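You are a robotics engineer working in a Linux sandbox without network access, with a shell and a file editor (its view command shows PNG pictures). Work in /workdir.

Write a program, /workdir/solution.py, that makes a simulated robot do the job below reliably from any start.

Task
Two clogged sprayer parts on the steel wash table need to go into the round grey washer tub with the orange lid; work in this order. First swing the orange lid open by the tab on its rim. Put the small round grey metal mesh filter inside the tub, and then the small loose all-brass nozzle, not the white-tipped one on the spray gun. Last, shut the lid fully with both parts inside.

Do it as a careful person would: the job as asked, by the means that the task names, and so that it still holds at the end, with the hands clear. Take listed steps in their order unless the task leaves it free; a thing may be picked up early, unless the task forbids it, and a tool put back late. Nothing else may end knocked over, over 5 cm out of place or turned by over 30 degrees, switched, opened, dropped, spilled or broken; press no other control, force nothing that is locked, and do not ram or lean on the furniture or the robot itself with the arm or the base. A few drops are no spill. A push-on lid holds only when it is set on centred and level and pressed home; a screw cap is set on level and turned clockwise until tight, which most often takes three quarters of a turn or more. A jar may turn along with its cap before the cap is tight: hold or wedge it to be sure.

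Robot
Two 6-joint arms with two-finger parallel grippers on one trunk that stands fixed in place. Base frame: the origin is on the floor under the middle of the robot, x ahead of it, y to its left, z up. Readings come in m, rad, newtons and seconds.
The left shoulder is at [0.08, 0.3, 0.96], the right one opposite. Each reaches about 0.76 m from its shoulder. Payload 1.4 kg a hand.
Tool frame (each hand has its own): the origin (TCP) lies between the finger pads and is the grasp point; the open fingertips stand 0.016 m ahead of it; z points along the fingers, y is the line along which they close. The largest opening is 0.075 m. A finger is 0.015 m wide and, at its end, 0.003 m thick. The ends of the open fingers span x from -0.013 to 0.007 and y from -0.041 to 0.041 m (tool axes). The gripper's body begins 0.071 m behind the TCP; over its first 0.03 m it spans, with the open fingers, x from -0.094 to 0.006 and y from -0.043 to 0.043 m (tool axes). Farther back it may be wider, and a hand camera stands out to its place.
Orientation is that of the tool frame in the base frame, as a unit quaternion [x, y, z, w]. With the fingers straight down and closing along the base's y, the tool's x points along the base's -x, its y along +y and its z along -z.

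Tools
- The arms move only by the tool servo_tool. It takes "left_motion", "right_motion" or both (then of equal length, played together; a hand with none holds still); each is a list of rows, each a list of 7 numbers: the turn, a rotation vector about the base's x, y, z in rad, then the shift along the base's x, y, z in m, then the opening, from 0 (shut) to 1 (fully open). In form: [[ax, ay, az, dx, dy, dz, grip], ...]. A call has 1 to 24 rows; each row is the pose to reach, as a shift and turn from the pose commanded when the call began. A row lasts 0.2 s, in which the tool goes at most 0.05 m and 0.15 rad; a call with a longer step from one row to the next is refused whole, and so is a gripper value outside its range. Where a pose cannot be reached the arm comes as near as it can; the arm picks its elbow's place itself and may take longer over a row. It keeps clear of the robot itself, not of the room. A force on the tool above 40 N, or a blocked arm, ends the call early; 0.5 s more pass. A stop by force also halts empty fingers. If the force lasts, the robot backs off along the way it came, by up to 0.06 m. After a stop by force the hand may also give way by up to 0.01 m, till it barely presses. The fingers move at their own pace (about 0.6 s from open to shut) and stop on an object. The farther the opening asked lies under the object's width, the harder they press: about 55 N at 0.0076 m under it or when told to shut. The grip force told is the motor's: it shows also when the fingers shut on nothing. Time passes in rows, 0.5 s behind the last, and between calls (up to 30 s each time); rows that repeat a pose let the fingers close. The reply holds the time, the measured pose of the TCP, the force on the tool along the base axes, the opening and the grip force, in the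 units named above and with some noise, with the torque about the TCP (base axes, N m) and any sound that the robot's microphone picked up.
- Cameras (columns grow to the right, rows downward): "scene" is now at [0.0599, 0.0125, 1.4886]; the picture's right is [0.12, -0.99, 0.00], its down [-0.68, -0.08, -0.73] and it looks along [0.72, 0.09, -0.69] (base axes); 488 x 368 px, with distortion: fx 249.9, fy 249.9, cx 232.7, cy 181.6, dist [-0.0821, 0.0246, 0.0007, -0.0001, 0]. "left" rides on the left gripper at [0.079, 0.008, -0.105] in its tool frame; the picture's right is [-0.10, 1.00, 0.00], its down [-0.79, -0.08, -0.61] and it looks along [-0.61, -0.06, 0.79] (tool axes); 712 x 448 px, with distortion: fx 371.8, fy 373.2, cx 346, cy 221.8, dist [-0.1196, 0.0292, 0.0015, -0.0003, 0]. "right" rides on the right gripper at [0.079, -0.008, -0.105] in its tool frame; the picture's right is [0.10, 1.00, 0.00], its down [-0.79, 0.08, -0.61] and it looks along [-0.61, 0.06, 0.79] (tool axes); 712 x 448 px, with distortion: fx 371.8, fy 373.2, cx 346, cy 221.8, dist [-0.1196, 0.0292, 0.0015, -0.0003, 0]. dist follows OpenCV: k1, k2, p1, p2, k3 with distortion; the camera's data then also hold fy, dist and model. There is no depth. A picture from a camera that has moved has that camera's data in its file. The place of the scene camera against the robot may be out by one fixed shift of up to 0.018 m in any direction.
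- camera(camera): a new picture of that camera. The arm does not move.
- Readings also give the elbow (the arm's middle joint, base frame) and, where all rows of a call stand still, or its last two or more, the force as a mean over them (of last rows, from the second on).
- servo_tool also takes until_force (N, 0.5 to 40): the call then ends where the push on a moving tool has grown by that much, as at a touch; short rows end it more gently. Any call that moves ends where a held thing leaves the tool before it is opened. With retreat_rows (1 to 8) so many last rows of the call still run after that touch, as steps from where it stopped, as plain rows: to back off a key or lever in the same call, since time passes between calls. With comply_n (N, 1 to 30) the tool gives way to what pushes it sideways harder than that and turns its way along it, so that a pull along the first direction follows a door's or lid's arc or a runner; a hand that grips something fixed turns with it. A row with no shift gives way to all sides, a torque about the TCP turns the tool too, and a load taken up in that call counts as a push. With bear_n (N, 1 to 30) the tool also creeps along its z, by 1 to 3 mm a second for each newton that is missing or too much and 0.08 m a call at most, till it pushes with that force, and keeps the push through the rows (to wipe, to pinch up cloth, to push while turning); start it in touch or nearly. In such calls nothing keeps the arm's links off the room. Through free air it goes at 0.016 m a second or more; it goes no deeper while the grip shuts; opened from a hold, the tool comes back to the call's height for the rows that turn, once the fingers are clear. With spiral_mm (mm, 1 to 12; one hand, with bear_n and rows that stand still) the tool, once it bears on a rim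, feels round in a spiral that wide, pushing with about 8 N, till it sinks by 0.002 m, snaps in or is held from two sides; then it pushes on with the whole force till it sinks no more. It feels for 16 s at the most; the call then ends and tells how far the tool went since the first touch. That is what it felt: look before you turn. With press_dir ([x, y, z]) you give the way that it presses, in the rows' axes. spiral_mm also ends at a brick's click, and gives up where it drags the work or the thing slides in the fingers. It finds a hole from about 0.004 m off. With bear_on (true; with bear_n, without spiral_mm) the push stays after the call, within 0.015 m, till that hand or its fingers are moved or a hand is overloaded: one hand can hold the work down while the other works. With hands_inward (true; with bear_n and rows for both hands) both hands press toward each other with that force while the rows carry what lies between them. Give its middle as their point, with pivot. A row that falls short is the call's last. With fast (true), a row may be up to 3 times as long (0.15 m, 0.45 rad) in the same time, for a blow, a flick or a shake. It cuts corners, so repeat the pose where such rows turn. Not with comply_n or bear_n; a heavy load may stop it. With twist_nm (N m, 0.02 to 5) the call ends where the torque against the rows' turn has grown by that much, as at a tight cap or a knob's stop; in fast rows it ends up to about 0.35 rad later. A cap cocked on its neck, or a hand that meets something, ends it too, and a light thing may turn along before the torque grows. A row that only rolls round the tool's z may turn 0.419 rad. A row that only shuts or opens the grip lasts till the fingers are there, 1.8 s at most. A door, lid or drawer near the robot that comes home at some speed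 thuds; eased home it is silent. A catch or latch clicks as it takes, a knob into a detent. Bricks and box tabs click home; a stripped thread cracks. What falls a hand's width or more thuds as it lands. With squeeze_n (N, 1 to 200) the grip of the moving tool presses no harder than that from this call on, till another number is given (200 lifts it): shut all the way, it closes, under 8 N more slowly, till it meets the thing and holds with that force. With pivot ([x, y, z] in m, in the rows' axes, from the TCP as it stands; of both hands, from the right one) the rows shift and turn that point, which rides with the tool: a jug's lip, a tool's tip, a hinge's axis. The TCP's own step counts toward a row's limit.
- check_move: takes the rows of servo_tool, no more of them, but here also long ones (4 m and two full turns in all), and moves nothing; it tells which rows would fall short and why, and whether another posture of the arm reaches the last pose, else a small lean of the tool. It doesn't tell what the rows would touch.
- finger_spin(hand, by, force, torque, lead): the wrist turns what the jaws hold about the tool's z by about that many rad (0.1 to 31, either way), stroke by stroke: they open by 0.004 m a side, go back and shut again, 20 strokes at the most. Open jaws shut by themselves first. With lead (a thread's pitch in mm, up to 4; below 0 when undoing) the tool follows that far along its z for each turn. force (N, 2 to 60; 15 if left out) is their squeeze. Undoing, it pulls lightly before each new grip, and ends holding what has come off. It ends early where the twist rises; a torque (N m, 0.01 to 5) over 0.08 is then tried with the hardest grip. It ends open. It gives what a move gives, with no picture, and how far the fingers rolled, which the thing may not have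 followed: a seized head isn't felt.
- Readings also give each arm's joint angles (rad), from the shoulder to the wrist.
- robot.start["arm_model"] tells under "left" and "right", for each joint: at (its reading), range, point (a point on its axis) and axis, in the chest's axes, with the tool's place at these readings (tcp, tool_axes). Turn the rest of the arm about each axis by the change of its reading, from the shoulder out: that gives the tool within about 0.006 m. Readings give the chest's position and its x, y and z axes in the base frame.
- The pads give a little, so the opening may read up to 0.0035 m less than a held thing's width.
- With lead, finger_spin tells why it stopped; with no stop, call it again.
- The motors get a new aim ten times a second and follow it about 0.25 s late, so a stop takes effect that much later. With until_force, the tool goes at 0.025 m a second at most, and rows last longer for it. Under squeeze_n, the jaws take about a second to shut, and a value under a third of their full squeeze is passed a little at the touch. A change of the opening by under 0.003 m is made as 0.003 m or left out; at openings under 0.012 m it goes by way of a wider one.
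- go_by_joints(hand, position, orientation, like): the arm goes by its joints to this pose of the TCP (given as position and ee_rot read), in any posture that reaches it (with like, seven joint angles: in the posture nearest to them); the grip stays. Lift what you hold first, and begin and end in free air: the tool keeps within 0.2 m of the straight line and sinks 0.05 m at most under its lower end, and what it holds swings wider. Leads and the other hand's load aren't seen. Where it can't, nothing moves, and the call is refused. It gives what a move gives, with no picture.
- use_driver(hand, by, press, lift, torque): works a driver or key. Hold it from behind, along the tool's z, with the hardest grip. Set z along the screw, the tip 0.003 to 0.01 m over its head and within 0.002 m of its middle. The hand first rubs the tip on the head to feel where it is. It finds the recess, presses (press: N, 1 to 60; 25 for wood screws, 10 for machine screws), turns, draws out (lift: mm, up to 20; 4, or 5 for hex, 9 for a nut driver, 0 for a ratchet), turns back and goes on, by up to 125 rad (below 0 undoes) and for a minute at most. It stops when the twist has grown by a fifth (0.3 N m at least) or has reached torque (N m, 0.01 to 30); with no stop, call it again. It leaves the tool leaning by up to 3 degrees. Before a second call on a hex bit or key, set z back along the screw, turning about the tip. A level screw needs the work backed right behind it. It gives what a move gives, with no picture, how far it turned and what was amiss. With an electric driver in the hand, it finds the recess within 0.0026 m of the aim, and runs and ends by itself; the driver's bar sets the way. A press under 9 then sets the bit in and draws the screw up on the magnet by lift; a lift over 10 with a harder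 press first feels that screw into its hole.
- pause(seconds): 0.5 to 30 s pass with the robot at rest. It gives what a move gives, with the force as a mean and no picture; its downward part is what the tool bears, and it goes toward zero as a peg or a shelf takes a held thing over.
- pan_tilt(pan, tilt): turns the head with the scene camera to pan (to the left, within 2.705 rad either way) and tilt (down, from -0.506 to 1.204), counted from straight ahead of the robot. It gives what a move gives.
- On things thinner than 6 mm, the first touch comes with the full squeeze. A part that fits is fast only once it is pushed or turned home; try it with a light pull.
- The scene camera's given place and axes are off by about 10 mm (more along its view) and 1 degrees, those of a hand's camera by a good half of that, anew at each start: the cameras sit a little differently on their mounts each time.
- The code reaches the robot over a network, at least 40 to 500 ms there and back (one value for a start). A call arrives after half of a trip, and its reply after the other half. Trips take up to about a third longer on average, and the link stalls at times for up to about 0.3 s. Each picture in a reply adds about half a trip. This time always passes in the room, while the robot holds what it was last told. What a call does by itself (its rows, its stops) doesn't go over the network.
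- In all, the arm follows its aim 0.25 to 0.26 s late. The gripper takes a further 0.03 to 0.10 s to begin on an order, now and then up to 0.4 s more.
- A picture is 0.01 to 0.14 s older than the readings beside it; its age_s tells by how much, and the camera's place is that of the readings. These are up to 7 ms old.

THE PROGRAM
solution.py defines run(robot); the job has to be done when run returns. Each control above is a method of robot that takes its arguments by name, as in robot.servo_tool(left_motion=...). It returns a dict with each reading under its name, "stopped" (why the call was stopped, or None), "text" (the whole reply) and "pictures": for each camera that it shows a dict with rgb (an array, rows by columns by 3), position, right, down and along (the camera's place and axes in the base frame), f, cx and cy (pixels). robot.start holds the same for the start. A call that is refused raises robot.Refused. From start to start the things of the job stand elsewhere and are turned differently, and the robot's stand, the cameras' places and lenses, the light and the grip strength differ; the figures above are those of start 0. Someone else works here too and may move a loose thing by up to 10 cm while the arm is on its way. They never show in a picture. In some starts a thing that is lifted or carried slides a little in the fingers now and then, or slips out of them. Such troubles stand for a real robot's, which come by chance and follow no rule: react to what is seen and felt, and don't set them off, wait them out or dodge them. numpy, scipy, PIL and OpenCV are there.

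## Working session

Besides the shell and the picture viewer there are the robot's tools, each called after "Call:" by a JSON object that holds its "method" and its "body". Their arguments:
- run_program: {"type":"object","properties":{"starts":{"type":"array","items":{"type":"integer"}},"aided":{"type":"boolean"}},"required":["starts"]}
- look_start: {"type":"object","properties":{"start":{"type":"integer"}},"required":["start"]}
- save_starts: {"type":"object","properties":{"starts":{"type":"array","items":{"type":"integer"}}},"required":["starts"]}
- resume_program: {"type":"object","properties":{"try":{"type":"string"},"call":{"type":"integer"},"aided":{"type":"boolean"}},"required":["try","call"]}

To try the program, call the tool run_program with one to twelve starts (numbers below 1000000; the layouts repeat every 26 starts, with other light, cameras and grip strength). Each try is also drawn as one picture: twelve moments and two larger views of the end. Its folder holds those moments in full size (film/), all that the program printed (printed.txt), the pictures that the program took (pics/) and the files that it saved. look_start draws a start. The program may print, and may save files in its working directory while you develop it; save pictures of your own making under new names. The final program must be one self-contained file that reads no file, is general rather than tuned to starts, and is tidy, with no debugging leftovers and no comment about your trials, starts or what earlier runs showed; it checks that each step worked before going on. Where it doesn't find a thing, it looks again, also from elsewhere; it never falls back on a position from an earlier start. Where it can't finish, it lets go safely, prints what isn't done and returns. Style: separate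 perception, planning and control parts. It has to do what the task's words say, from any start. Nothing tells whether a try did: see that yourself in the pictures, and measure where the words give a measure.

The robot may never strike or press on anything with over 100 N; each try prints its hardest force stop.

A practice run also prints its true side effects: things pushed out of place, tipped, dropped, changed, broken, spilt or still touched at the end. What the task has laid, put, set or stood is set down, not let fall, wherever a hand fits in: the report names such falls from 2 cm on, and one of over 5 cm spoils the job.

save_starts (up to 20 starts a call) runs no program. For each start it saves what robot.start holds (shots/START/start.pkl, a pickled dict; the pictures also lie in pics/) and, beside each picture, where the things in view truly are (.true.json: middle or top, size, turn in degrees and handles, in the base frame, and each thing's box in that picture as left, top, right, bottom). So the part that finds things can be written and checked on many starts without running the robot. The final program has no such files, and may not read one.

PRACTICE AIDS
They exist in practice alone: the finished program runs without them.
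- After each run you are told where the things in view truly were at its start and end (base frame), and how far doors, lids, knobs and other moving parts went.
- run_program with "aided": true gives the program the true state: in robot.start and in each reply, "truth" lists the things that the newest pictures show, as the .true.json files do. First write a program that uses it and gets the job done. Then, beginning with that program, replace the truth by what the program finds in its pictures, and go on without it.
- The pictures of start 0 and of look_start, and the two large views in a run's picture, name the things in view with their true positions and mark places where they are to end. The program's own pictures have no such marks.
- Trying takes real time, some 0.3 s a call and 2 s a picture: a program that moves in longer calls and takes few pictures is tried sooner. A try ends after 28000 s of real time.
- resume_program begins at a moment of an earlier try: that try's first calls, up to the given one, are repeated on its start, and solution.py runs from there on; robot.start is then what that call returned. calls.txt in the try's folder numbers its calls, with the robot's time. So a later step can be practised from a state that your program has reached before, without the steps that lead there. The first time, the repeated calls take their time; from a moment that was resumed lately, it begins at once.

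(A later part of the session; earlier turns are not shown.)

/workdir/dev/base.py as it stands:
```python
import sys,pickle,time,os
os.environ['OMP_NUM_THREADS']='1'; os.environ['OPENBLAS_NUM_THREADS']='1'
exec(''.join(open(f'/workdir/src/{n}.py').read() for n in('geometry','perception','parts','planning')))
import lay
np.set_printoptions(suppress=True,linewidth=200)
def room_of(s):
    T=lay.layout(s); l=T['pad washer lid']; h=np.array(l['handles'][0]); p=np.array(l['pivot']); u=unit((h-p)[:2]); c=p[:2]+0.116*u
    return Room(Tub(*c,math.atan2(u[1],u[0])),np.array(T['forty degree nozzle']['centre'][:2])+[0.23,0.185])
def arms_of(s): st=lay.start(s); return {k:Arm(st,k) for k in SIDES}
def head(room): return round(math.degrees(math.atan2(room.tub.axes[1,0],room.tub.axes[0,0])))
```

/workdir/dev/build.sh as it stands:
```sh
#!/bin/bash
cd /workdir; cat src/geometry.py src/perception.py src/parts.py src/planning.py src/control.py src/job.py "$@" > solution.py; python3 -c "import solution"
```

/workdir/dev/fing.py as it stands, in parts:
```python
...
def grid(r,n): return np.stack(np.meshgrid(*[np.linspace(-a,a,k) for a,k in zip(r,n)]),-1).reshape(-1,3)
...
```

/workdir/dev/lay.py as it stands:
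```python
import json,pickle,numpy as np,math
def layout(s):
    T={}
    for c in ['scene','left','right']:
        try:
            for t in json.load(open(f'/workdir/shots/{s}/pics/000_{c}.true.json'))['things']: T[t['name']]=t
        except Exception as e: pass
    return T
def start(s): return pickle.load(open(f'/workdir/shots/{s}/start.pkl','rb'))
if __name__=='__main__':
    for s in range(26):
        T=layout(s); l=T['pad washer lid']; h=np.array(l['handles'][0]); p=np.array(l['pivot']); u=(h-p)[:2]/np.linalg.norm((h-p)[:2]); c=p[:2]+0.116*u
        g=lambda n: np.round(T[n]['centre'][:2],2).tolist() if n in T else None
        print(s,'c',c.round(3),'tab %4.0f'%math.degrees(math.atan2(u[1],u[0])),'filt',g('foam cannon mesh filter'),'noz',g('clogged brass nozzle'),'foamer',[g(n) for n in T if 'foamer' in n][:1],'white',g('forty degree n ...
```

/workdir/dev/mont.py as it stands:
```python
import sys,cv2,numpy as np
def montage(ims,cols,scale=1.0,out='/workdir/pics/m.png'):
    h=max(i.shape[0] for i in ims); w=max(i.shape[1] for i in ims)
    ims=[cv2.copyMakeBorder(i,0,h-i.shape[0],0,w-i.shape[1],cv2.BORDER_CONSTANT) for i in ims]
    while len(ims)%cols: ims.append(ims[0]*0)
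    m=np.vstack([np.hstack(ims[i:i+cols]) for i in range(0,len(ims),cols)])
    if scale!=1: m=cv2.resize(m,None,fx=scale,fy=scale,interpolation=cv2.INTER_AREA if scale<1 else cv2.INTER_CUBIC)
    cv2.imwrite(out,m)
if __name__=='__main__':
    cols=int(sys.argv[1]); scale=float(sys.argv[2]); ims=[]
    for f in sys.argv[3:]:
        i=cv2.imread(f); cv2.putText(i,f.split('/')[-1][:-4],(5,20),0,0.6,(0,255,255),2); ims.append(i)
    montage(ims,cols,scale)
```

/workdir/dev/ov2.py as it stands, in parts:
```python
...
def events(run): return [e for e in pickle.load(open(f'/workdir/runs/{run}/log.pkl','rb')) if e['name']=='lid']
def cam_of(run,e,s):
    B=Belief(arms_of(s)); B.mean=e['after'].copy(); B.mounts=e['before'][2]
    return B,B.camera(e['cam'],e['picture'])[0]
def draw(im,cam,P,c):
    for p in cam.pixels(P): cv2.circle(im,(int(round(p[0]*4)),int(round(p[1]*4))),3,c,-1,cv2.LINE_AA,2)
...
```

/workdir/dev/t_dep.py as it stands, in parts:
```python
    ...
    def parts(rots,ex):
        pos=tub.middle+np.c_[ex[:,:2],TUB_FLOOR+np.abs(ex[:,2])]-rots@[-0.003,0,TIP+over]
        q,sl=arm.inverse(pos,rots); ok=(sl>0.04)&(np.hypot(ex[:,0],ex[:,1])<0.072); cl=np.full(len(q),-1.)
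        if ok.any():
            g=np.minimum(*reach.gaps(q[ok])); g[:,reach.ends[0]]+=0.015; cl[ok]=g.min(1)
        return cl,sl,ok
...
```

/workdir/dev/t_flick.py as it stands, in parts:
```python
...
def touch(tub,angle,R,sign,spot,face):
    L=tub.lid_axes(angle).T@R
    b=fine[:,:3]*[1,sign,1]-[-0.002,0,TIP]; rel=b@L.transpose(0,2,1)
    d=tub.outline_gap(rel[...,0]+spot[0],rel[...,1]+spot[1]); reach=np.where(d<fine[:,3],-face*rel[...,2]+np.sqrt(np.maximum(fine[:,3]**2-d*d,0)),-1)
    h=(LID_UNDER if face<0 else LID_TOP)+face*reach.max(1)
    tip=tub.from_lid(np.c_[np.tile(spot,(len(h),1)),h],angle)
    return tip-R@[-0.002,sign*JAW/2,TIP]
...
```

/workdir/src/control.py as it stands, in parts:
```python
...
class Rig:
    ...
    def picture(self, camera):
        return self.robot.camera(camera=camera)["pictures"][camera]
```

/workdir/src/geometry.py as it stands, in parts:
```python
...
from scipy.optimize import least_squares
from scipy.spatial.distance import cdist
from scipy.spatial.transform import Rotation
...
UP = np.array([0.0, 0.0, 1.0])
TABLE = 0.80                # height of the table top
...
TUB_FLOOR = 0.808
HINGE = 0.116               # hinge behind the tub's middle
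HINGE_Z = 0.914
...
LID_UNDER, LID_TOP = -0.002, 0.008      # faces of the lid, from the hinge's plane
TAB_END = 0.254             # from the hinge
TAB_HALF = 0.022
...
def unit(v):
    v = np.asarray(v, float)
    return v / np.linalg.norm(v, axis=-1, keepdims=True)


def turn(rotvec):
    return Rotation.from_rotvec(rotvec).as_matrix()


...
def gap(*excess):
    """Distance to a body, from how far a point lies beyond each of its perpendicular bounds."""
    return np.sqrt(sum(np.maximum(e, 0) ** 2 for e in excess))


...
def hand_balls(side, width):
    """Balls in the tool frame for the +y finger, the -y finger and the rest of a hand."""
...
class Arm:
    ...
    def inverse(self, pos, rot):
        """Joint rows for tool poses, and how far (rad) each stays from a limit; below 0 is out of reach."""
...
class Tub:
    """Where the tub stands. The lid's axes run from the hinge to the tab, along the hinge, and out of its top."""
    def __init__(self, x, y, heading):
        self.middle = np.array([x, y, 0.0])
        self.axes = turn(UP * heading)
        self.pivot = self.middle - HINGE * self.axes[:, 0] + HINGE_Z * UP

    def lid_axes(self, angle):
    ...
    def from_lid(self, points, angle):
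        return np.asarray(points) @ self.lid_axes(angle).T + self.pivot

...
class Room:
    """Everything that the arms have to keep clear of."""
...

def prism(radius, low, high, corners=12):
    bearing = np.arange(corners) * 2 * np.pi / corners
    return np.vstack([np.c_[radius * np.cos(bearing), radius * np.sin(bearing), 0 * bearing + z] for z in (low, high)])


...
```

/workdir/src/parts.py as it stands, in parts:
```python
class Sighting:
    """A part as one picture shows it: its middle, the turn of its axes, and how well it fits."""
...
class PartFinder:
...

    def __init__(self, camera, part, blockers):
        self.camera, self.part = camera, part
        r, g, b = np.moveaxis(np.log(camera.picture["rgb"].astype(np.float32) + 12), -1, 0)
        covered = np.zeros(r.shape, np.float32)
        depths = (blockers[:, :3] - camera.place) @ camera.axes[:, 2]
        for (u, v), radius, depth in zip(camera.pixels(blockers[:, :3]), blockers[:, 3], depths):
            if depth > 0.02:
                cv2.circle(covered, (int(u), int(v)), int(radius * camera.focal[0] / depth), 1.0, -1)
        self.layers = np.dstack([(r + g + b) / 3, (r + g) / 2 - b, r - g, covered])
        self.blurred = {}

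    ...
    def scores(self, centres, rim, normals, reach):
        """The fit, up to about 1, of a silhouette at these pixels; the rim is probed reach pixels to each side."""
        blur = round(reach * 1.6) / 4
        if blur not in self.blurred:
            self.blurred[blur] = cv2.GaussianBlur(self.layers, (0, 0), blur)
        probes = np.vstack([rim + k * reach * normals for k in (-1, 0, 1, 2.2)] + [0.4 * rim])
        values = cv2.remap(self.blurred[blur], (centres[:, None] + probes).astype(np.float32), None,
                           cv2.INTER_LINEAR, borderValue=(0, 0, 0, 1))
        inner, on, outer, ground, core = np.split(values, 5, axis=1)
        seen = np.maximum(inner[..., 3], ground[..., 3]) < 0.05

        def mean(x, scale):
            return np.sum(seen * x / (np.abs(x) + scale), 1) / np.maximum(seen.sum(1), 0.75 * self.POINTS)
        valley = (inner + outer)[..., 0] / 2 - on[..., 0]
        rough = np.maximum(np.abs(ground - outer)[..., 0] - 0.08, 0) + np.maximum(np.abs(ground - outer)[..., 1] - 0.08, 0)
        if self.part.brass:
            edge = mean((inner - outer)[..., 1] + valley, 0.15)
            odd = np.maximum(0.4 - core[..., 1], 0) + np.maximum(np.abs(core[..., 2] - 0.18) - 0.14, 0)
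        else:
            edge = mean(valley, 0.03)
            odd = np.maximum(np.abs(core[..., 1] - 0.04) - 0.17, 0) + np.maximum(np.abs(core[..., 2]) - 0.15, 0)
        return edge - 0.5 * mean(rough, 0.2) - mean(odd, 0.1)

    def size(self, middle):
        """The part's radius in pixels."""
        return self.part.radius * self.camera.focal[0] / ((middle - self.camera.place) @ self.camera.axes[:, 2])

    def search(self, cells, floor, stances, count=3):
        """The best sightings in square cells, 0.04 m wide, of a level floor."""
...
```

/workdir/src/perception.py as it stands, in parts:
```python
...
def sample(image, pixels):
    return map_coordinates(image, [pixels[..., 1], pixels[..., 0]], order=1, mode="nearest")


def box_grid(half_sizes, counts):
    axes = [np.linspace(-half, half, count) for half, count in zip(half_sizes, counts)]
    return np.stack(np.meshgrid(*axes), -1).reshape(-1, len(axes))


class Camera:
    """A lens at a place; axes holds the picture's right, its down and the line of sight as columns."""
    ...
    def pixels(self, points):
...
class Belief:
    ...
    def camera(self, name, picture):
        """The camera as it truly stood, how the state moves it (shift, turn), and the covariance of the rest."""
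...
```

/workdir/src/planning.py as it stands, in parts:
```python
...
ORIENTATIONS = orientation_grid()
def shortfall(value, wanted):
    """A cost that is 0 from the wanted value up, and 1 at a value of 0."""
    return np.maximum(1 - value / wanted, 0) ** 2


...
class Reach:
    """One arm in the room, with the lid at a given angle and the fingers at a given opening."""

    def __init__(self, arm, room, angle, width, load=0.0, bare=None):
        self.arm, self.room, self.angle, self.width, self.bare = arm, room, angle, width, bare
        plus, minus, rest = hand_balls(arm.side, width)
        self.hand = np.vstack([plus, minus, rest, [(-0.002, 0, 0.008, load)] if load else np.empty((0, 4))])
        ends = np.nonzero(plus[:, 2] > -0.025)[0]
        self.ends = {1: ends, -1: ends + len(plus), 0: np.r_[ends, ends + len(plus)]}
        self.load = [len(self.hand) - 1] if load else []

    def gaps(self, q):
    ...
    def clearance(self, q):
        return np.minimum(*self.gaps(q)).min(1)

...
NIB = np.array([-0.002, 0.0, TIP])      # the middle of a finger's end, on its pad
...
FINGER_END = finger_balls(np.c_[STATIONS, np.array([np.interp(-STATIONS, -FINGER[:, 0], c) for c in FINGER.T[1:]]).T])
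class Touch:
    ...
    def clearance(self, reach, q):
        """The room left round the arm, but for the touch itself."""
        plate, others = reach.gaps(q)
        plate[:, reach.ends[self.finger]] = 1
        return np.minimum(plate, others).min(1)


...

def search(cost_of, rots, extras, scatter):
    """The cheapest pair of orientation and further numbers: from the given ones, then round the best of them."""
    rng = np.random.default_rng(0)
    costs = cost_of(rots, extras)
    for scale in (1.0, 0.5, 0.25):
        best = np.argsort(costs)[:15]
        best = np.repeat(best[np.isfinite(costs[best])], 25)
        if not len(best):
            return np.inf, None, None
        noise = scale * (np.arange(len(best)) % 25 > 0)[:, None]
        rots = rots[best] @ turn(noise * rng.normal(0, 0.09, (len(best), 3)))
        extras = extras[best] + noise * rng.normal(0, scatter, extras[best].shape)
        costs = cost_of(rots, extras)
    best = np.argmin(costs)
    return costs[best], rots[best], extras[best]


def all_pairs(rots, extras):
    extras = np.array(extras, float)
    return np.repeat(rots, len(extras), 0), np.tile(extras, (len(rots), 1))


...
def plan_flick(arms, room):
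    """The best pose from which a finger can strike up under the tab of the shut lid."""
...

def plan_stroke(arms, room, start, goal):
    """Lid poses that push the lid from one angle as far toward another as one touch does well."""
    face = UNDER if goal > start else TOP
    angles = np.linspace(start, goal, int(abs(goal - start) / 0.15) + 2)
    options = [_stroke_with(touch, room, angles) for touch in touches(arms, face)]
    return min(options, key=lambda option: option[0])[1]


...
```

View /workdir/pics/m.png

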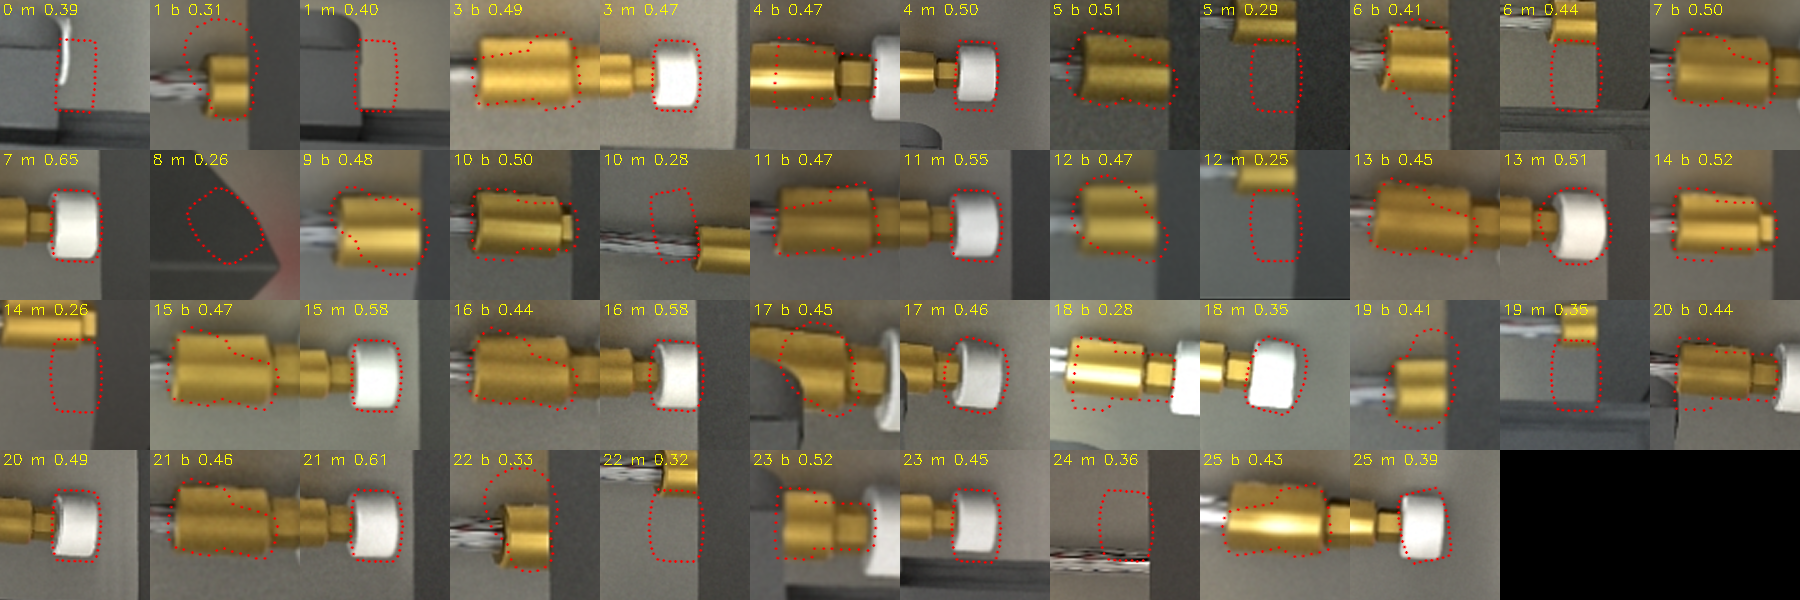

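```bash
cd /workdir && python3 - <<'EOF'
p='src/geometry.py'; s=open(p).read()
i=s.index('def prism(')
s=s[:i]+'''def prism(*rings):
    """Points on the rings (radius, z) of a round, convex piece."""
    bearing = np.arange(16) * np.pi / 8
    return np.vstack([np.c_[radius * np.cos(bearing), radius * np.sin(bearing), 0 * bearing + z] for radius, z in rings])


class Part:
    """A small round part, made of convex pieces about its middle; z is its axis.

    Its colour is bounded in logarithms: brightness against the table, yellowness and redness."""

    def __init__(self, name, pieces, colour, grip_radius, grip_depth):
        self.name, self.pieces, self.colour = name, pieces, np.array(colour)
        self.grip_radius, self.grip_depth = grip_radius, grip_depth
        self.radius = max(np.hypot(*piece[:, :2].T).max() for piece in pieces)
        self.height = 2 * max(piece[:, 2].max() for piece in pieces)
        yaws = np.arange(0, np.pi * len(pieces), np.pi / 8)
        self.stances = [np.eye(3)] + [turn(UP * yaw) @ turn([0, np.pi / 2, 0]) for yaw in yaws]

    @staticmethod
    def upright(stance):
        return stance[2, 2] > 0.7

    def half_height(self, stance):
        return self.height / 2 if self.upright(stance) else 0.95 * self.radius

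    def overhang(self, stance):
        """How far the part's foot is to lie below the fingertips that hold it."""
        return self.height - self.grip_depth if self.upright(stance) else 0.004


FILTER = Part("mesh filter", [prism((0.0144, -0.008), (0.0156, -0.0068), (0.0156, 0.0068), (0.0144, 0.008))],
              colour=[(-0.35, 0.35), (-0.1, 0.2), (-0.12, 0.14)], grip_radius=0.0156, grip_depth=0.012)
NOZZLE = Part("brass nozzle", [prism((0.0122, -0.017), (0.0122, -0.005)), prism((0.008, -0.005), (0.008, 0.016), (0.007, 0.017))],
              colour=[(-1.0, -0.1), (0.36, 0.62), (0.03, 0.3)], grip_radius=0.008, grip_depth=0.016)
'''
open(p,'w').write(s)

p='src/parts.py'; s=open(p).read()
a=s.index("        valley = (inner"); b=s.index("    def size(")
s=s[:a]+'''        dark_rim = (inner + outer)[..., 0] / 2 - on[..., 0]
        yellow = self.part.colour[1, 0] > 0
        edge = mean(dark_rim + (inner - outer)[..., 1], 0.09) if yellow else mean(dark_rim, 0.03)
        rough = np.maximum(np.abs(ground - outer)[..., :2] - 0.08, 0).sum(-1)
        core[..., 0] = (core - ground)[..., 0].mean(1, keepdims=True)
        odd = np.maximum(self.part.colour[:, 0] - core[..., :3], 0) + np.maximum(core[..., :3] - self.part.colour[:, 1], 0)
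        return edge - 0.5 * mean(rough, 0.2) - mean(odd @ [self.on_table, 1, 1], 0.15)

'''+s[b:]
s=s.replace('''    def __init__(self, camera, part, blockers):
        self.camera, self.part = camera, part
''','''    def __init__(self, camera, part, blockers, on_table=True):
        self.camera, self.part, self.on_table = camera, part, float(on_table)
''')
open(p,'w').write(s)
EOF
cd dev; python3 t_col.py | cut -c1-200 | grep -v '^ *\[' 
```

```text
mesh filter right 20 [0.43 0.5  0.51 0.52 0.62 0.66 0.66 0.69 0.72 0.73 0.73 0.74 0.75 0.75 0.76 0.77 0.79 0.79 0.79 0.82]
mesh filter scene 14 [0.44 0.45 0.46 0.47 0.48 0.48 0.49 0.53 0.56 0.57 0.58 0.62 0.63 0.68]
brass nozzle left 13 [0.42 0.5  0.58 0.61 0.61 0.61 0.61 0.62 0.63 0.64 0.66 0.66 0.66]
brass nozzle scene 21 [0.43 0.56 0.69 0.74 0.74 0.74 0.75 0.75 0.76 0.76 0.76 0.76 0.76 0.77 0.77 0.77 0.77 0.77 0.77 0.79 0.79]
m [ 4.9   0.05 -0.01  0.12]m [4.94 0.17 0.04 0.36]m [5.01 0.12 0.03 0.15]m [4.83 0.09 0.03 0.02]m [ 4.47  0.07 -0.01  0.04]m [4.74 0.13 0.02 0.28]m [4.9  0.12 0.02 0.02]m [ 4.19  0.05 -0.01 -0.07]m [ 
```

View /workdir/pics/m.png

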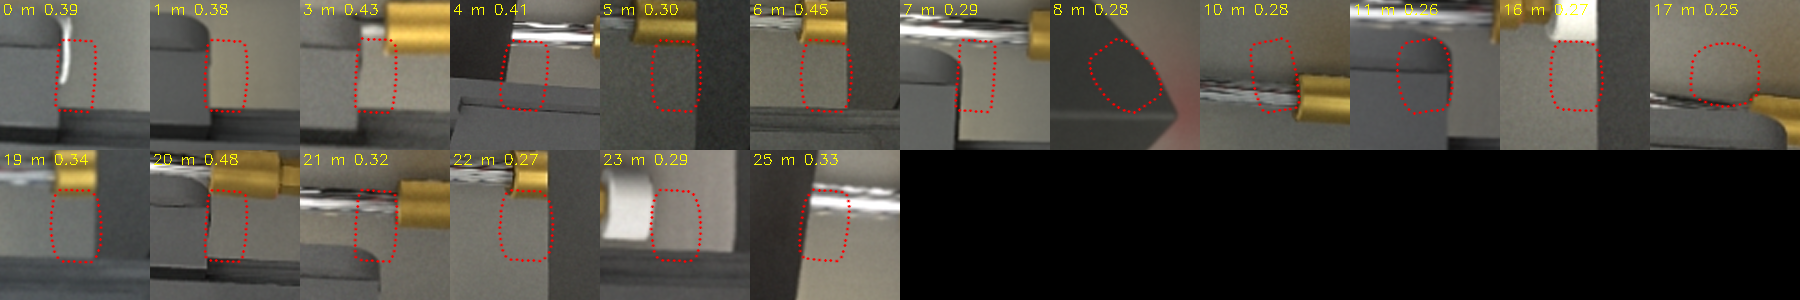

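```bash
cd /workdir && cat >> src/parts.py <<'EOF'


def find_foamer(camera):
    """Where the pump bottle behind the tub stands, by its green collar and the green cap above it."""
    r, g, b = np.moveaxis(camera.picture["rgb"].astype(np.float32) + 12, -1, 0)
    green = cv2.GaussianBlur(np.clip(np.log(g / np.maximum(r, b)) / 0.25, 0, 1), (0, 0), 2.5)
    places = box_grid([0.25, 0.4], [101, 161]) + [0.85, 0]
    collar, cap = (sample(green, camera.pixels(np.c_[places, np.full(len(places), z)] + [dx, 0, 0]))
                   for dx, z in ((-0.02, 1.017), (0.0, 1.133)))
    score = collar * cap
    return np.average(places, 0, score ** 4) if score.max() > 0.1 else None
EOF
cat > dev/t_foam.py <<'EOF'
from ov2 import *
ims=[]
for s in range(26):
    cam=Camera(lay.start(s)['pictures']['scene']); f=find_foamer(cam); t=room_of(s).foamer
    print(s,None if f is None else ((f-t)*1000).round(),end=' ')
print()
for run,s in (('012_start3',3),('012_start6',6),('012_start1',1)):
    E=events(run); e0=E[0]
    for k in (0,4):
        e=dict(e0); e['after']=E[k]['after']; B,cam=cam_of(run,e,s); f=find_foamer(cam); t=room_of(s).foamer
        print(s,((f-t)*1000).round(),'tub',((B.mean[:2]-e['true'][:2])*1000).round())
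    im=e['picture']['rgb'][...,::-1].copy(); 
    for dx,z in((-0.02,1.017),(0,1.133)): draw(im,cam,np.array([[f[0]+dx,f[1],z]]),(0,0,255))
    for z in (0.8,1.0): draw(im,cam,np.c_[C[::3]*0.074+f,0*C[::3,0]+z],(255,0,0))
    ims.append(im[:220,140:340])
montage(ims,3,2.5)
EOF
cd dev; python3 t_foam.py
```

```text
0 [-40.  11.] 1 [7. 7.] 2 [36.  9.] 3 [-24.   5.] 4 [ 5. 10.] 5 [-48.  -3.] 6 [-2.  7.] 7 [-8.  2.] 8 [31.  7.] 9 [-23.  -3.] 10 [-28.   3.] 11 [-44.  10.] 12 [-27. -16.] 13 [-43.  -2.] 14 [-43.  -7.] 15 [9. 7.] 16 [21. -7.] 17 [-19. -10.] 18 [-4. -7.] 19 [-27.  -8.] 20 [-39. -12.] 21 [19.  4.] 22 [-30.  13.] 23 [10. 12.] 24 [17.  9.] 25 [-20.  -9.] 
3 [-30.   7.] tub [-1.  4.]
3 [-19.   1.] tub [8. 1.]
6 [-25.   4.] tub [ 2. -1.]
6 [-21.   8.] tub [5. 3.]
1 [-24.   6.] tub [-1.  4.]
1 [-12.   1.] tub [ 8. -3.]
```

View /workdir/pics/m.png

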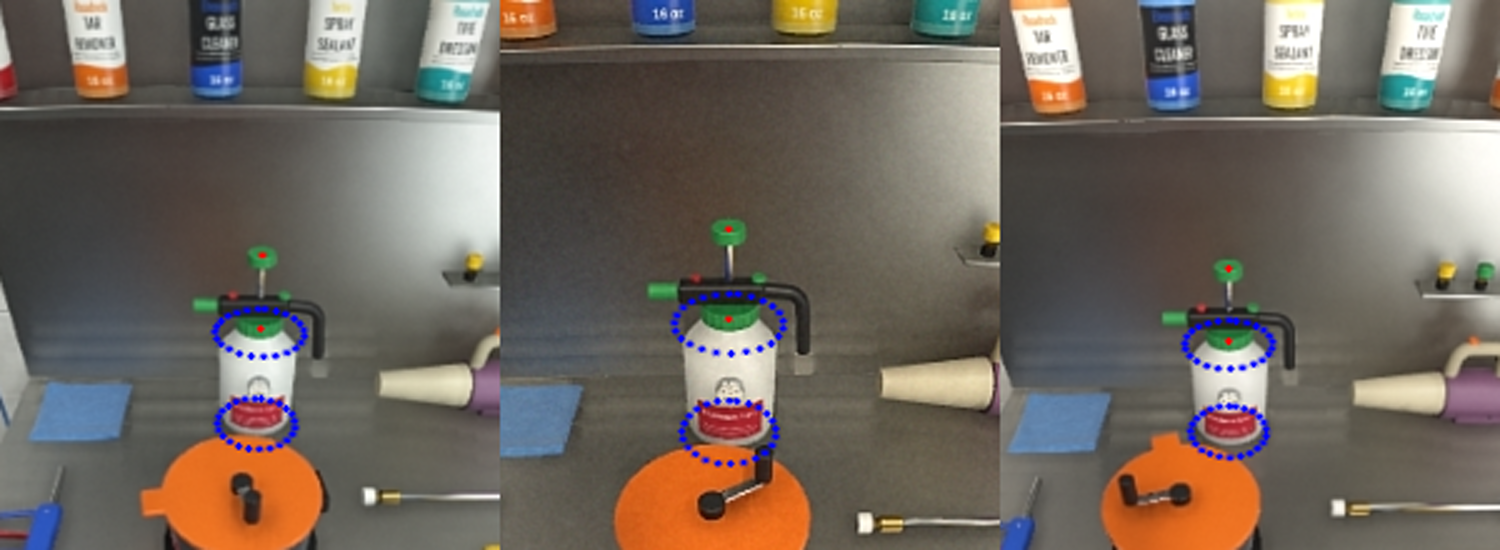

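```bash
cd /workdir && sed -i 's/for dx, z in ((-0.02, 1.017), (0.0, 1.133)))/for dx, z in ((-0.02, 1.003), (0.0, 1.122)))/' src/parts.py && python3 - <<'EOF'
p='src/planning.py'; s=open(p).read()
s=s.replace('''def search(cost_of, rots, extras, scatter):''','''def search(cost_of, rots, extras, scatter, scales=(1.0, 0.5, 0.25)):''').replace("    for scale in (1.0, 0.5, 0.25):\n","    for scale in scales:\n")
s=s.replace('''    def __init__(self, arm, room, angle, width, load=0.0, bare=None):
        self.arm, self.room, self.angle, self.width, self.bare = arm, room, angle, width, bare
        plus, minus, rest = hand_balls(arm.side, width)
        self.hand = np.vstack([plus, minus, rest, [(-0.002, 0, 0.008, load)] if load else np.empty((0, 4))])
        ends = np.nonzero(plus[:, 2] > -0.025)[0]
        self.ends = {1: ends, -1: ends + len(plus), 0: np.r_[ends, ends + len(plus)]}
        self.load = [len(self.hand) - 1] if load else []
''','''    def __init__(self, arm, room, angle, width, load=None, bare=None):
        self.arm, self.room, self.angle, self.width, self.bare = arm, room, angle, width, bare
        plus, minus, rest = hand_balls(arm.side, width)
        self.hand = np.vstack([plus, minus, rest] + ([] if load is None else [load]))
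        ends = np.nonzero(plus[:, 2] > -0.025)[0]
        self.ends = {1: ends, -1: ends + len(plus), 0: np.r_[ends, ends + len(plus)]}
''')
s+='''

FINE = (1.0, 1.0, 0.7, 0.5, 0.35, 0.25)
PINCH = np.array([-0.0035, 0.0, 0.011])     # the point of the pads that is put on a part's axis


class Grasp:
    """A way of pinching a part: the tool's orientation, and the opening that it comes down with."""

    HOVER = 0.07

    def __init__(self, arm, part, rot, cost=0.0):
        self.arm, self.part, self.rot, self.cost = arm, part, rot, cost
        self.width = 2 * part.radius + 0.028

    def positions(self, rots, sighting):
        """Where the TCP is when the pads lie on the part's axis, as low down as it is to be held."""
        foot = sighting.middle[2] - self.part.half_height(sighting.stance)
        lowest = (FINGER_END[:, :3] @ rots[:, 2].T - FINGER_END[:, 3:]).min(0)
        return np.c_[sighting.middle[:2] - rots[:, :2] @ PINCH, foot + self.part.overhang(sighting.stance) - lowest]

    def joints(self, sighting, lift=0.0):
        return self.arm.inverse(self.positions(self.rot[None], sighting)[0] + lift * self.retreat(self.rot), self.rot)[0]

    @staticmethod
    def retreat(rots):
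        return unit(UP - rots[..., 2])

    def load(self, sighting):
        """The held part's middle in the tool frame."""
        return self.rot.T @ (sighting.middle - self.positions(self.rot[None], sighting)[0])


def plan_grasp(arm, room, angle, part, sighting, lean, clutter):
    """The best grasp with the tool leaning by about lean toward its camera, and the fingers clear of clutter."""
    grasp = Grasp(arm, part, None)
    reach = Reach(arm, room, angle, grasp.width, bare=sighting.middle)
    low = reach.hand[reach.hand[:, 2] > -0.025]

    def orientations(yaws, leans):
        return turn(np.outer(yaws, UP)) @ turn(np.outer(-leans, [0, 1, 0])) @ np.diag([-1.0, 1.0, -1.0])
    yaws, leans = (grid.ravel() for grid in np.meshgrid(np.arange(-np.pi, np.pi, 0.07), np.arange(-0.56, 0.8, 0.07)))
    rots = orientations(yaws, leans)
    pos = grasp.positions(rots, sighting)
    rows, slacks = zip(*(arm.inverse(pos + lift * grasp.retreat(rots), rots) for lift in (0, grasp.HOVER)))
    slack = np.min(slacks, 0)
    ok = slack > 0.05
    if not ok.any():
        return None
    rots, pos, leans = rots[ok], pos[ok], leans[ok]
    gaps = np.minimum(*reach.gaps(rows[0][ok]))
    gaps[:, reach.ends[0]] += 0.015
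    room_left = np.minimum(gaps.min(1), reach.clearance(rows[1][ok]))
    cost = (6 * shortfall(room_left, 0.02) + 2 * shortfall(slack[ok], 0.3) + ((leans - lean) / 0.3) ** 2
            + 0.05 * np.sum((rows[0][ok] - arm.at) ** 2, 1))
    if not part.upright(sighting.stance):
        cost += 20 * (rots[:, :, 1] @ sighting.stance[:, 2]) ** 2
    if len(clutter):
        fingers = (low[:, :3] @ rots.transpose(0, 2, 1) + pos[:, None])[..., :2]
        cost += 3 * shortfall(cKDTree(clutter[:, :2]).query(fingers)[0] - low[:, 3], 0.018).max(1)
    best = np.argmin(np.where(room_left > 0, cost, np.inf))
    return Grasp(arm, part, rots[best], cost[best]) if room_left[best] > 0 else None


class Deposit:
    """A straight way down into the tub to where a part is let go, kept in the tub's axes."""

    STEPS = np.array([0.0, 0.025, 0.05, 0.08, 0.12])

    def __init__(self, arm, rot, pos, way, fall, cost):
        self.arm, self.rot, self.pos, self.way, self.fall, self.cost = arm, rot, pos, way, fall, cost

    def joints(self, tub, lift=0.0):
        return self.arm.inverse(tub.middle + tub.axes @ (self.pos + lift * self.way), tub.axes @ self.rot)[0]


def plan_deposit(arm, room, angle, part, load, up=None, drop=0.0):
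    """The best way to set a part on the tub's floor; load is its middle in the tool frame, up its way up there.

    The further numbers that are sought are the part's place, its height over the floor, and the way's lean."""
    tub = room.tub
    reach = Reach(arm, room, angle, 2 * part.grip_radius + 0.012, load=np.r_[load, part.radius])
    near_floor = np.r_[reach.ends[0], len(reach.hand) - 1]

    def way_of(extras):
        return unit(np.c_[10 * extras[:, 3:], np.ones(len(extras))])

    def place_of(rots, extras):
        return tub.middle + np.c_[extras[:, :2], TUB_FLOOR + part.height / 2 + np.abs(extras[:, 2])] - rots @ load

    def cost_of(rots, extras, steps=Deposit.STEPS):
        costs = np.full(len(rots), np.inf)
        rows, slacks = zip(*(arm.inverse(place_of(rots, extras) + step * way_of(extras), rots) for step in steps))
        slack = np.min(slacks, 0)
        ok = (slack > 0.04) & (np.hypot(*extras[:, :2].T) < 0.068) & (np.abs(extras[:, 2]) < 0.036)
        if ok.any():
            gaps = np.array([np.minimum(*reach.gaps(q[ok])) for q in rows])
            gaps[0][:, near_floor] += 0.015
            tight = shortfall(gaps.min(2), 0.016 + 0.08 * steps[:, None])
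            askew = rots[ok, 2, 1] ** 2 if up is None else 2 - 2 * rots[ok, 2] @ up
            costs[ok] = (5 * tight.max(0) + 3 * tight.mean(0) + shortfall(slack[ok], 0.25) + 5 * askew
                         + (extras[ok, 2] / 0.02) ** 2)
        return costs
    spots = box_grid([0.05, 0.05], [5, 5])
    spots = spots[np.hypot(*spots.T) < 0.06]
    rots = ORIENTATIONS[(ORIENTATIONS[:, 2, 2] < -0.55) & (np.abs(ORIENTATIONS[:, 2, 1]) < 0.6)]
    rots, extras = all_pairs(rots, np.c_[spots, np.tile([0.012, 0, 0], (len(spots), 1))])
    rough = np.argsort(cost_of(rots, extras, Deposit.STEPS[:1]))[:150]
    rots, extras = np.repeat(rots[rough], 9, 0), np.repeat(extras[rough], 9, 0)
    extras[:, 3:] = np.tile(box_grid([0.04, 0.04], [3, 3]), (len(rough), 1))
    cost, rot, extra = search(cost_of, rots, extras, [0.008, 0.008, 0.006, 0.015, 0.015], FINE)
    if rot is None:
        return None
    pos = place_of(rot[None], extra[None])[0] - tub.middle
    return Deposit(arm, tub.axes.T @ rot, tub.axes.T @ pos, tub.axes.T @ way_of(extra[None])[0], abs(extra[2]), cost)


def plan_transfer(arms, room, angle, part, sighting, clutter):
    """The grasp, by either arm, that best suits the way into the tub."""
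    best = (np.inf, None)
    for arm in sorted(arms.values(), key=lambda arm: np.linalg.norm(arm.points[0][:2] - sighting.middle[:2])):
        for lean in (0.45, -0.35, 0.1):
            grasp = plan_grasp(arm, room, angle, part, sighting, lean, clutter)
            if grasp is None or grasp.cost > best[0]:
                continue
            deposit = plan_deposit(arm, room, angle, part, grasp.load(sighting), grasp.rot[2])
            if deposit and grasp.cost + deposit.cost < best[0]:
                best = (grasp.cost + deposit.cost, grasp)
        if best[0] < 3:
            break
    return best[1]
'''
s=s.replace("def plan_deposit(arm, room, angle, part, load, up=None, drop=0.0):","def plan_deposit(arm, room, angle, part, load, up):").replace("askew = rots[ok, 2, 1] ** 2 if up is None else 2 - 2 * rots[ok, 2] @ up","askew = 2 - 2 * rots[ok, 2] @ up")
open(p,'w').write(s)
p='src/geometry.py'; s=open(p).read()
s=s.replace("from scipy.spatial.distance import cdist","from scipy.spatial import cKDTree\nfrom scipy.spatial.distance import cdist")
open(p,'w').write(s)
EOF
cat > dev/t_tr.py <<'EOF'
from base import *
NAME={FILTER:'foam cannon mesh filter',NOZZLE:'clogged brass nozzle'}
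def one(arms,room,a,part,xy):
    S=Sighting(np.r_[xy,TABLE+part.height/2],np.eye(3),1,None); g=plan_transfer(arms,room,a,part,S,np.zeros((0,3)))
    if g is None: return 'NONE'
    d=plan_deposit(g.arm,room,a,part,g.load(S),g.rot[2]); R=Reach(g.arm,room,a,2*part.grip_radius+0.012)
    G=np.minimum(*R.gaps(np.array([d.joints(room.tub,l) for l in np.arange(0,0.121,0.01)]))); G[:2,R.ends[0]]+=0.015; cl=G.min(1)
    return '%s g%.1f up%4.1f d%.1f fall%3.0f cl%3.0f/%3.0f/%3.0f askew%3.0f'%(g.arm.side[0],g.cost,g.rot[2,0],d.cost,d.fall*1000,cl[0]*1000,cl.min()*1000,cl[-1]*1000,math.degrees(math.acos(min(1,d.rot[2]@g.rot[2]))))
if __name__=='__main__':
  for s in map(int,sys.argv[2:]):
    room=room_of(s); arms=arms_of(s); a=math.radians(float(sys.argv[1])); t=time.time(); T=lay.layout(s); c=room.tub.middle[:2]
    print('%2d %4d'%(s,head(room)),' | '.join(one(arms,room,a,p,T[NAME[p]]['centre'][:2] if NAME[p] in T else c+[-0.05,dy]) for p,dy in((FILTER,-0.2),(NOZZLE,0.2))),'%.0fs'%(time.time()-t),flush=True)
EOF
cd dev; python3 t_tr.py 92 $(seq 0 12) > /tmp/a & python3 t_tr.py 92 $(seq 13 25) > /tmp/b; wait; cat /tmp/a /tmp/b | sort -k2 -n
```

```text
 0 -178 r g0.1 up-0.4 d0.6 fall 11 cl 13/ 13/ 32 askew  6 | l g0.0 up-0.4 d0.2 fall  6 cl 16/ 16/ 30 askew  6 4s
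15 -172 r g0.1 up-0.4 d0.7 fall 13 cl 13/ 13/ 29 askew  6 | l g0.1 up-0.4 d0.2 fall  1 cl 15/ 15/ 26 askew  5 6s
17 -168 r g0.1 up-0.4 d0.7 fall 13 cl 13/ 13/ 39 askew  7 | l g0.0 up-0.4 d1.1 fall 12 cl 12/ 11/ 28 askew 14 3s
 6 -151 r g0.1 up-0.4 d0.9 fall 12 cl 12/ 12/ 19 askew  6 | l g0.0 up-0.1 d0.3 fall  1 cl 14/ 14/ 25 askew 12 9s
16 -106 r g0.1 up-0.4 d0.4 fall  8 cl 14/ 12/ 37 askew  2 | l g0.3 up-0.5 d0.4 fall  2 cl 14/ 14/ 25 askew  7 6s
23  -97 r g0.1 up-0.4 d0.5 fall 10 cl 13/ 13/ 30 askew  3 | l g0.0 up-0.4 d2.2 fall 20 cl 11/ 11/ 21 askew 13 7s
 7  -92 r g0.1 up-0.4 d0.6 fall 13 cl 15/ 15/ 32 askew  6 | l g0.1 up-0.4 d0.4 fall  6 cl 14/ 14/ 22 askew  7 7s
13  -90 r g0.1 up-0.4 d0.5 fall  8 cl 13/ 13/ 29 askew  7 | l g0.1 up-0.4 d1.0 fall  9 cl 14/ 11/ 22 askew  6 5s
 9  -78 r g0.1 up-0.4 d2.0 fall 15 cl 10/ 10/ 30 askew 14 | l g0.0 up-0.4 d3.7 fall 16 cl  9/  5/ 23 askew 15 6s
 2   -3 r g0.1 up-0.4 d4.0 fall 25 cl  9/  8/ 21 askew 10 | l g1.1 up-0.6 d2.1 fall 21 cl 10/ 10/ 23 askew  3 12s
 8   -1 l g0.5 up-0.5 d3.8 fall 25 cl  7/  7/ 32 askew  6 | l g0.2 up-0.4 d2.2 fall 17 cl  9/  9/ 23 askew  8 12s
19   -1 r g0.0 up-0.4 d9.1 fall 31 cl  2/  1/ 16 askew 21 | l g0.1 up-0.1 d7.8 fall 28 cl  4/ -0/ 27 askew 34 5s
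12    0 r g0.1 up-0.4 d6.6 fall 26 cl  6/  2/ 22 askew 17 | l g0.0 up-0.4 d2.9 fall 16 cl  8/  7/ 21 askew 13 7s
 4    1 r g0.1 up-0.4 d6.3 fall 21 cl  4/  2/  8 askew 11 | l g0.0 up-0.4 d4.0 fall 25 cl  8/  8/ 32 askew 18 6s
 1   15 l g2.2 up-0.4 d1.6 fall 15 cl 11/ 11/ 17 askew  2 | l g0.0 up-0.4 d0.6 fall 13 cl 13/ 13/ 32 askew  4 9s
24   79 l g1.2 up-0.5 d0.5 fall  8 cl 14/ 14/ 36 askew 11 | l g0.0 up-0.4 d0.1 fall  3 cl 15/ 15/ 33 askew  4 7s
10   80 r g0.1 up-0.4 d6.1 fall 30 cl  6/  5/ 21 askew 20 | l g0.0 up-0.4 d0.2 fall  4 cl 14/ 14/ 37 askew  8 4s
11   80 r g1.9 up-0.5 d3.1 fall 18 cl  8/  8/ 14 askew  3 | l g0.0 up-0.4 d0.7 fall  8 cl 14/ 12/ 41 askew 10 6s
 5   93 r g0.1 up-0.4 d1.6 fall  5 cl 10/  9/ 16 askew  5 | l g0.0 up-0.4 d0.0 fall  1 cl 16/ 16/ 38 askew  1 8s
14   94 l g3.3 up-0.5 d1.0 fall 16 cl 14/ 14/ 34 askew 10 | l g0.0 up-0.4 d0.3 fall  6 cl 15/ 14/ 34 askew  7 4s
21   96 r g0.1 up-0.4 d1.3 fall 16 cl 13/ 13/ 27 askew  2 | l g0.0 up-0.4 d0.0 fall  2 cl 17/ 17/ 36 askew  3 6s
22   99 r g0.1 up-0.4 d2.1 fall 15 cl 10/ 10/ 16 askew  5 | l g0.0 up-0.4 d0.0 fall  1 cl 17/ 16/ 37 askew  0 8s
 3  100 r g0.1 up-0.4 d1.4 fall 16 cl 13/ 13/ 25 askew  1 | l g0.0 up-0.4 d0.1 fall  4 cl 16/ 15/ 33 askew  6 7s
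20  176 r g0.1 up-0.4 d0.5 fall 12 cl 14/ 14/ 24 askew  1 | l g0.1 up-0.4 d0.1 fall  4 cl 15/ 15/ 29 askew  6 5s
25  176 r g0.1 up-0.4 d0.4 fall  9 cl 13/ 13/ 25 askew  2 | l g0.1 up-0.4 d0.2 fall  6 cl 16/ 15/ 24 askew  6 6s
18  180 r g0.0 up-0.4 d0.6 fall 10 cl 13/ 11/ 31 askew  3 | l g0.2 up-0.5 d0.8 fall  5 cl 12/ 10/ 18 askew  4 8s
```

```bash
cd /workdir && python3 - <<'EOF'
p='src/geometry.py'; s=open(p).read()
s=s.replace('''        self.middle = np.array([x, y, 0.0])
        self.axes = turn(UP * heading)
        self.pivot = self.middle - HINGE * self.axes[:, 0] + HINGE_Z * UP
''','''        self.middle, self.heading = np.array([x, y, 0.0]), heading
        self.axes = turn(UP * heading)
        self.pivot = self.middle - HINGE * self.axes[:, 0] + HINGE_Z * UP

    def swung(self, angle):
        """The tub after a sideways push on its tab, which turns it about a point near the hinge."""
        arm = 0.1 * self.axes[:, 0]
        return Tub(*(self.middle - arm + turn(UP * angle) @ arm)[:2], self.heading + angle)
''')
open(p,'w').write(s)
p='src/planning.py'; s=open(p).read()
a=s.index("def plan_stroke(")
s=s[:a]+'''class Shove:
    """A push with the shut fingers on one side of the tab, which turns the tub to the left (1) or the right (-1)."""

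    SWING = math.radians(17)

    def __init__(self, arm, sense):
        self.arm, self.sense = arm, sense
        self.rot, self.spot, self.cost = None, None, np.inf

    def positions(self, tub, rots, spots):
        """Where the TCP is when the fingers just touch, with their ends at these distances from hinge and lid."""
        balls = np.vstack([FINGER_END, FINGER_END * [1, -1, 1, 1]])
        rel = (balls[:, :3] - NIB) @ (tub.axes.T @ rots).transpose(0, 2, 1)
        height = rel[..., 2] + spots[:, 1:]
        beside = gap(rel[..., 0] + spots[:, :1] - TAB_END, height - LID_TOP, LID_UNDER - height)
        bulge = np.sqrt(np.maximum(balls[:, 3] ** 2 - beside ** 2, 0)) + self.sense * rel[..., 1]
        across = -self.sense * (TAB_HALF + np.where(beside < balls[:, 3], bulge, 0).max(1))
        return tub.from_lid(np.c_[spots[:, 0], across, spots[:, 1]], 0.0) - rots @ NIB

    def joints(self, tub, off=0.0):
        pos = self.positions(tub, self.rot[None], self.spot[None])[0]
        return self.arm.inverse(pos - self.sense * off * tub.axes[:, 1], self.rot)[0]


def plan_shove(arms, room):
    """The best push that turns the tub till its tab can be got at."""
    best = None
    for sense in (1, -1):
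        rooms = [room, Room(room.tub.swung(sense * Shove.SWING), room.foamer)]
        flick = plan_flick(arms, rooms[1])
        for arm in arms.values() if flick else ():
            shove = Shove(arm, sense)
            cost, shove.rot, shove.spot = search(lambda rots, spots: _shove_costs(shove, rooms, rots, spots),
                                                 *all_pairs(ORIENTATIONS, [(0.243, -0.008)]), 0.003, FINE)
            shove.cost = cost + flick.cost
            if shove.cost < (best.cost if best else np.inf):
                best = shove
    return best


def _shove_costs(shove, rooms, rots, spots):
    costs = np.zeros(len(rots))
    for room in rooms:
        tub, reach = room.tub, Reach(shove.arm, room, 0.0, 0.0)
        pos = shove.positions(tub, rots, spots)
        q, slack = shove.arm.inverse(pos, rots)
        ok = (slack > 0.05) & np.isfinite(costs)
        costs[~ok] = np.inf
        if ok.any():
            plate, others = reach.gaps(q[ok])
            plate[:, reach.ends[0]] = 0.015 + 5 * np.minimum(plate[:, reach.ends[0]], 0)
            along = rots[ok, :, 2] @ tub.axes
            at_tab = spots[ok, 0] + along[:, 0] * (0.003 - spots[ok, 1]) / np.minimum(along[:, 2], -0.05)
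            costs[ok] += (4 * shortfall(np.minimum(plate, others).min(1), 0.015) + shortfall(slack[ok], 0.3)
                          + 2 * shortfall(TAB_END - at_tab, 0.016) + 2 * shortfall(0.003 - spots[ok, 1], 0.013)
                          + 0.5 * (along[:, 1] / np.minimum(along[:, 2], -0.05)) ** 2)
    return costs


'''+s[a:]
open(p,'w').write(s)
EOF
cat > dev/t_shove.py <<'EOF'
from t_tr import *
for s in map(int,sys.argv[1:]):
    room=room_of(s); arms=arms_of(s); T=lay.layout(s); c=room.tub.middle[:2]; f=plan_flick(arms,room); print(s,'flick',f and round(f.cost,1))
    for sense in(1,-1):
        r2=Room(room.tub.swung(sense*Shove.SWING),room.foamer); f=plan_flick(arms,r2); out='  %+d flick %s %.1f'%(sense,f.touch.arm.side[0],f.cost)
        for arm in arms.values():
            sh=Shove(arm,sense); cost,rot,spot=search(lambda r,x:_shove_costs(sh,[room,r2],r,x),*all_pairs(ORIENTATIONS,[(0.243,-0.008)]),0.003,FINE)
            out+=' | %s %.1f'%(arm.side[0],cost)+(' z%s x%s %s'%(rot[:,2].round(1),rot[:,0].round(1),spot.round(3)) if rot is not None else '')
        print(out); print('     ',' | '.join(one(arms,r2,math.radians(92),p,T[NAME[p]]['centre'][:2] if NAME[p] in T else c+[-0.05,dy]) for p,dy in((FILTER,-0.2),(NOZZLE,0.2))),flush=True)
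EOF
cd dev; sed -i 's/^from t_tr import \*/from t_tr import *\nfrom base import _shove_costs/' t_shove.py; python3 t_shove.py 2 4 8 > /tmp/a & python3 t_shove.py 12 19 > /tmp/b; wait; cat /tmp/a /tmp/b
```

```text
2 flick 1.8
  +1 flick l 1.1 | l 1.2 z[ 0.5 -0.2 -0.8] x[-0.3 -1.  -0. ] [ 0.245 -0.006] | r 3.6 z[ 0.6  0.3 -0.7] x[-0.3  0.9  0. ] [ 0.245 -0.002]
      l g1.2 up-0.4 d1.2 fall 15 cl 12/ 12/ 26 askew  1 | l g2.0 up 0.2 d2.2 fall  9 cl 13/ 13/ 24 askew 34
  -1 flick r 0.7 | l 1.3 z[ 0.6 -0.1 -0.8] x[-0.1 -1.   0. ] [ 0.248 -0.007] | r 4.7 z[ 0.5  0.6 -0.7] x[ 0.6 -0.8 -0.2] [ 0.24  -0.001]
      r g0.1 up-0.4 d1.7 fall 17 cl 11/ 11/ 25 askew  4 | l g0.3 up-0.5 d13.6 fall 28 cl -3/ -4/ 42 askew 32
4 flick 7.0
  +1 flick l 0.9 | l 7.8 z[ 0.7 -0.4 -0.6] x[-0.5 -0.9 -0.1] [0.238 0.004] | r 1.6 z[ 0.6  0.  -0.8] x[-0.  1.  0.] [ 0.247 -0.006]
      r g0.1 up-0.4 d14.0 fall 30 cl -3/ -4/ 20 askew 33 | l g0.0 up-0.4 d1.3 fall 16 cl 12/ 12/ 28 askew  7
  -1 flick r 3.6 | l 8.4 z[ 0.6 -0.5 -0.6] x[-0.5 -0.8  0.1] [0.235 0.001] | r 1.5 z[ 0.6  0.  -0.8] x[-0.1  1.  -0. ] [ 0.246 -0.006]
      r g0.1 up-0.4 d1.6 fall 18 cl 12/ 12/ 20 askew  3 | r g5.4 up-0.6 d0.9 fall 11 cl 12/ 12/ 33 askew 10
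8 flick 3.3
  +1 flick l 1.6 | l 0.3 z[ 0.4 -0.1 -0.9] x[-0.2 -1.  -0. ] [ 0.245 -0.009] | r 9.9 z[ 0.7  0.4 -0.6] x[-0.5  0.9  0. ] [0.223 0.007]
      l g0.2 up-0.5 d1.0 fall 12 cl 11/ 11/ 26 askew  3 | l g0.5 up-0.1 d1.0 fall 12 cl 12/ 12/ 31 askew 16
  -1 flick r 0.8 | l 0.5 z[ 0.4 -0.2 -0.9] x[-0.   1.  -0.2] [ 0.246 -0.009] | r 31.8 z[ 0.9  0.4 -0.3] x[-0.5  0.6 -0.6] [ 0.248 -0.008]
      r g0.1 up-0.4 d3.1 fall 23 cl  9/  9/ 21 askew  8 | l g0.0 up-0.4 d8.8 fall 30 cl  0/  0/ 12 askew 19
12 flick 5.0
  +1 flick l 0.9 | l 4.2 z[ 0.7 -0.2 -0.7] x[-0.3 -1.  -0. ] [ 0.24  -0.001] | r 3.0 z[ 0.7  0.1 -0.7] x[-0.2  1.   0. ] [ 0.246 -0.003]
      r g0.0 up-0.1 d14.5 fall 30 cl -3/ -4/ 25 askew 32 | l g0.1 up-0.5 d0.8 fall 11 cl 13/ 12/ 28 askew  4
  -1 flick r 0.9 | l 4.8 z[ 0.6 -0.4 -0.7] x[-0.5 -0.9  0. ] [ 0.242 -0.   ] | r 3.7 z[ 0.7 -0.  -0.7] x[ 0.  1. -0.] [ 0.244 -0.003]
      r g0.1 up-0.4 d2.3 fall 18 cl 11/ 11/ 21 askew  3 | l g0.0 up-0.4 d11.3 fall 33 cl -0/ -4/ 24 askew 31
19 flick 11.7
  +1 flick l 1.3 | l 4.6 z[ 0.7 -0.1 -0.7] x[-0.2 -1.  -0. ] [ 0.24  -0.001] | r 13.7 z[ 0.8  0.3 -0.6] x[-0.4  0.9 -0. ] [ 0.232 -0.   ]
      r g0.0 up-0.4 d15.3 fall 11 cl -7/ -9/ 13 askew 27 | l g0.2 up-0.5 d1.7 fall 16 cl 11/ 11/ 27 askew  6
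  -1 flick r 1.3 | l 6.6 z[ 0.6 -0.5 -0.6] x[ 0.2  0.9 -0.5] [0.24  0.001] | r 28.7 z[ 0.9  0.2 -0.4] x[-0.3  1.  -0. ] [ 0.248 -0.003]
      r g0.1 up-0.5 d4.4 fall 27 cl  7/  7/ 21 askew  9 | l g0.0 up-0.4 d13.3 fall 25 cl -2/ -4/ 26 askew 36
```

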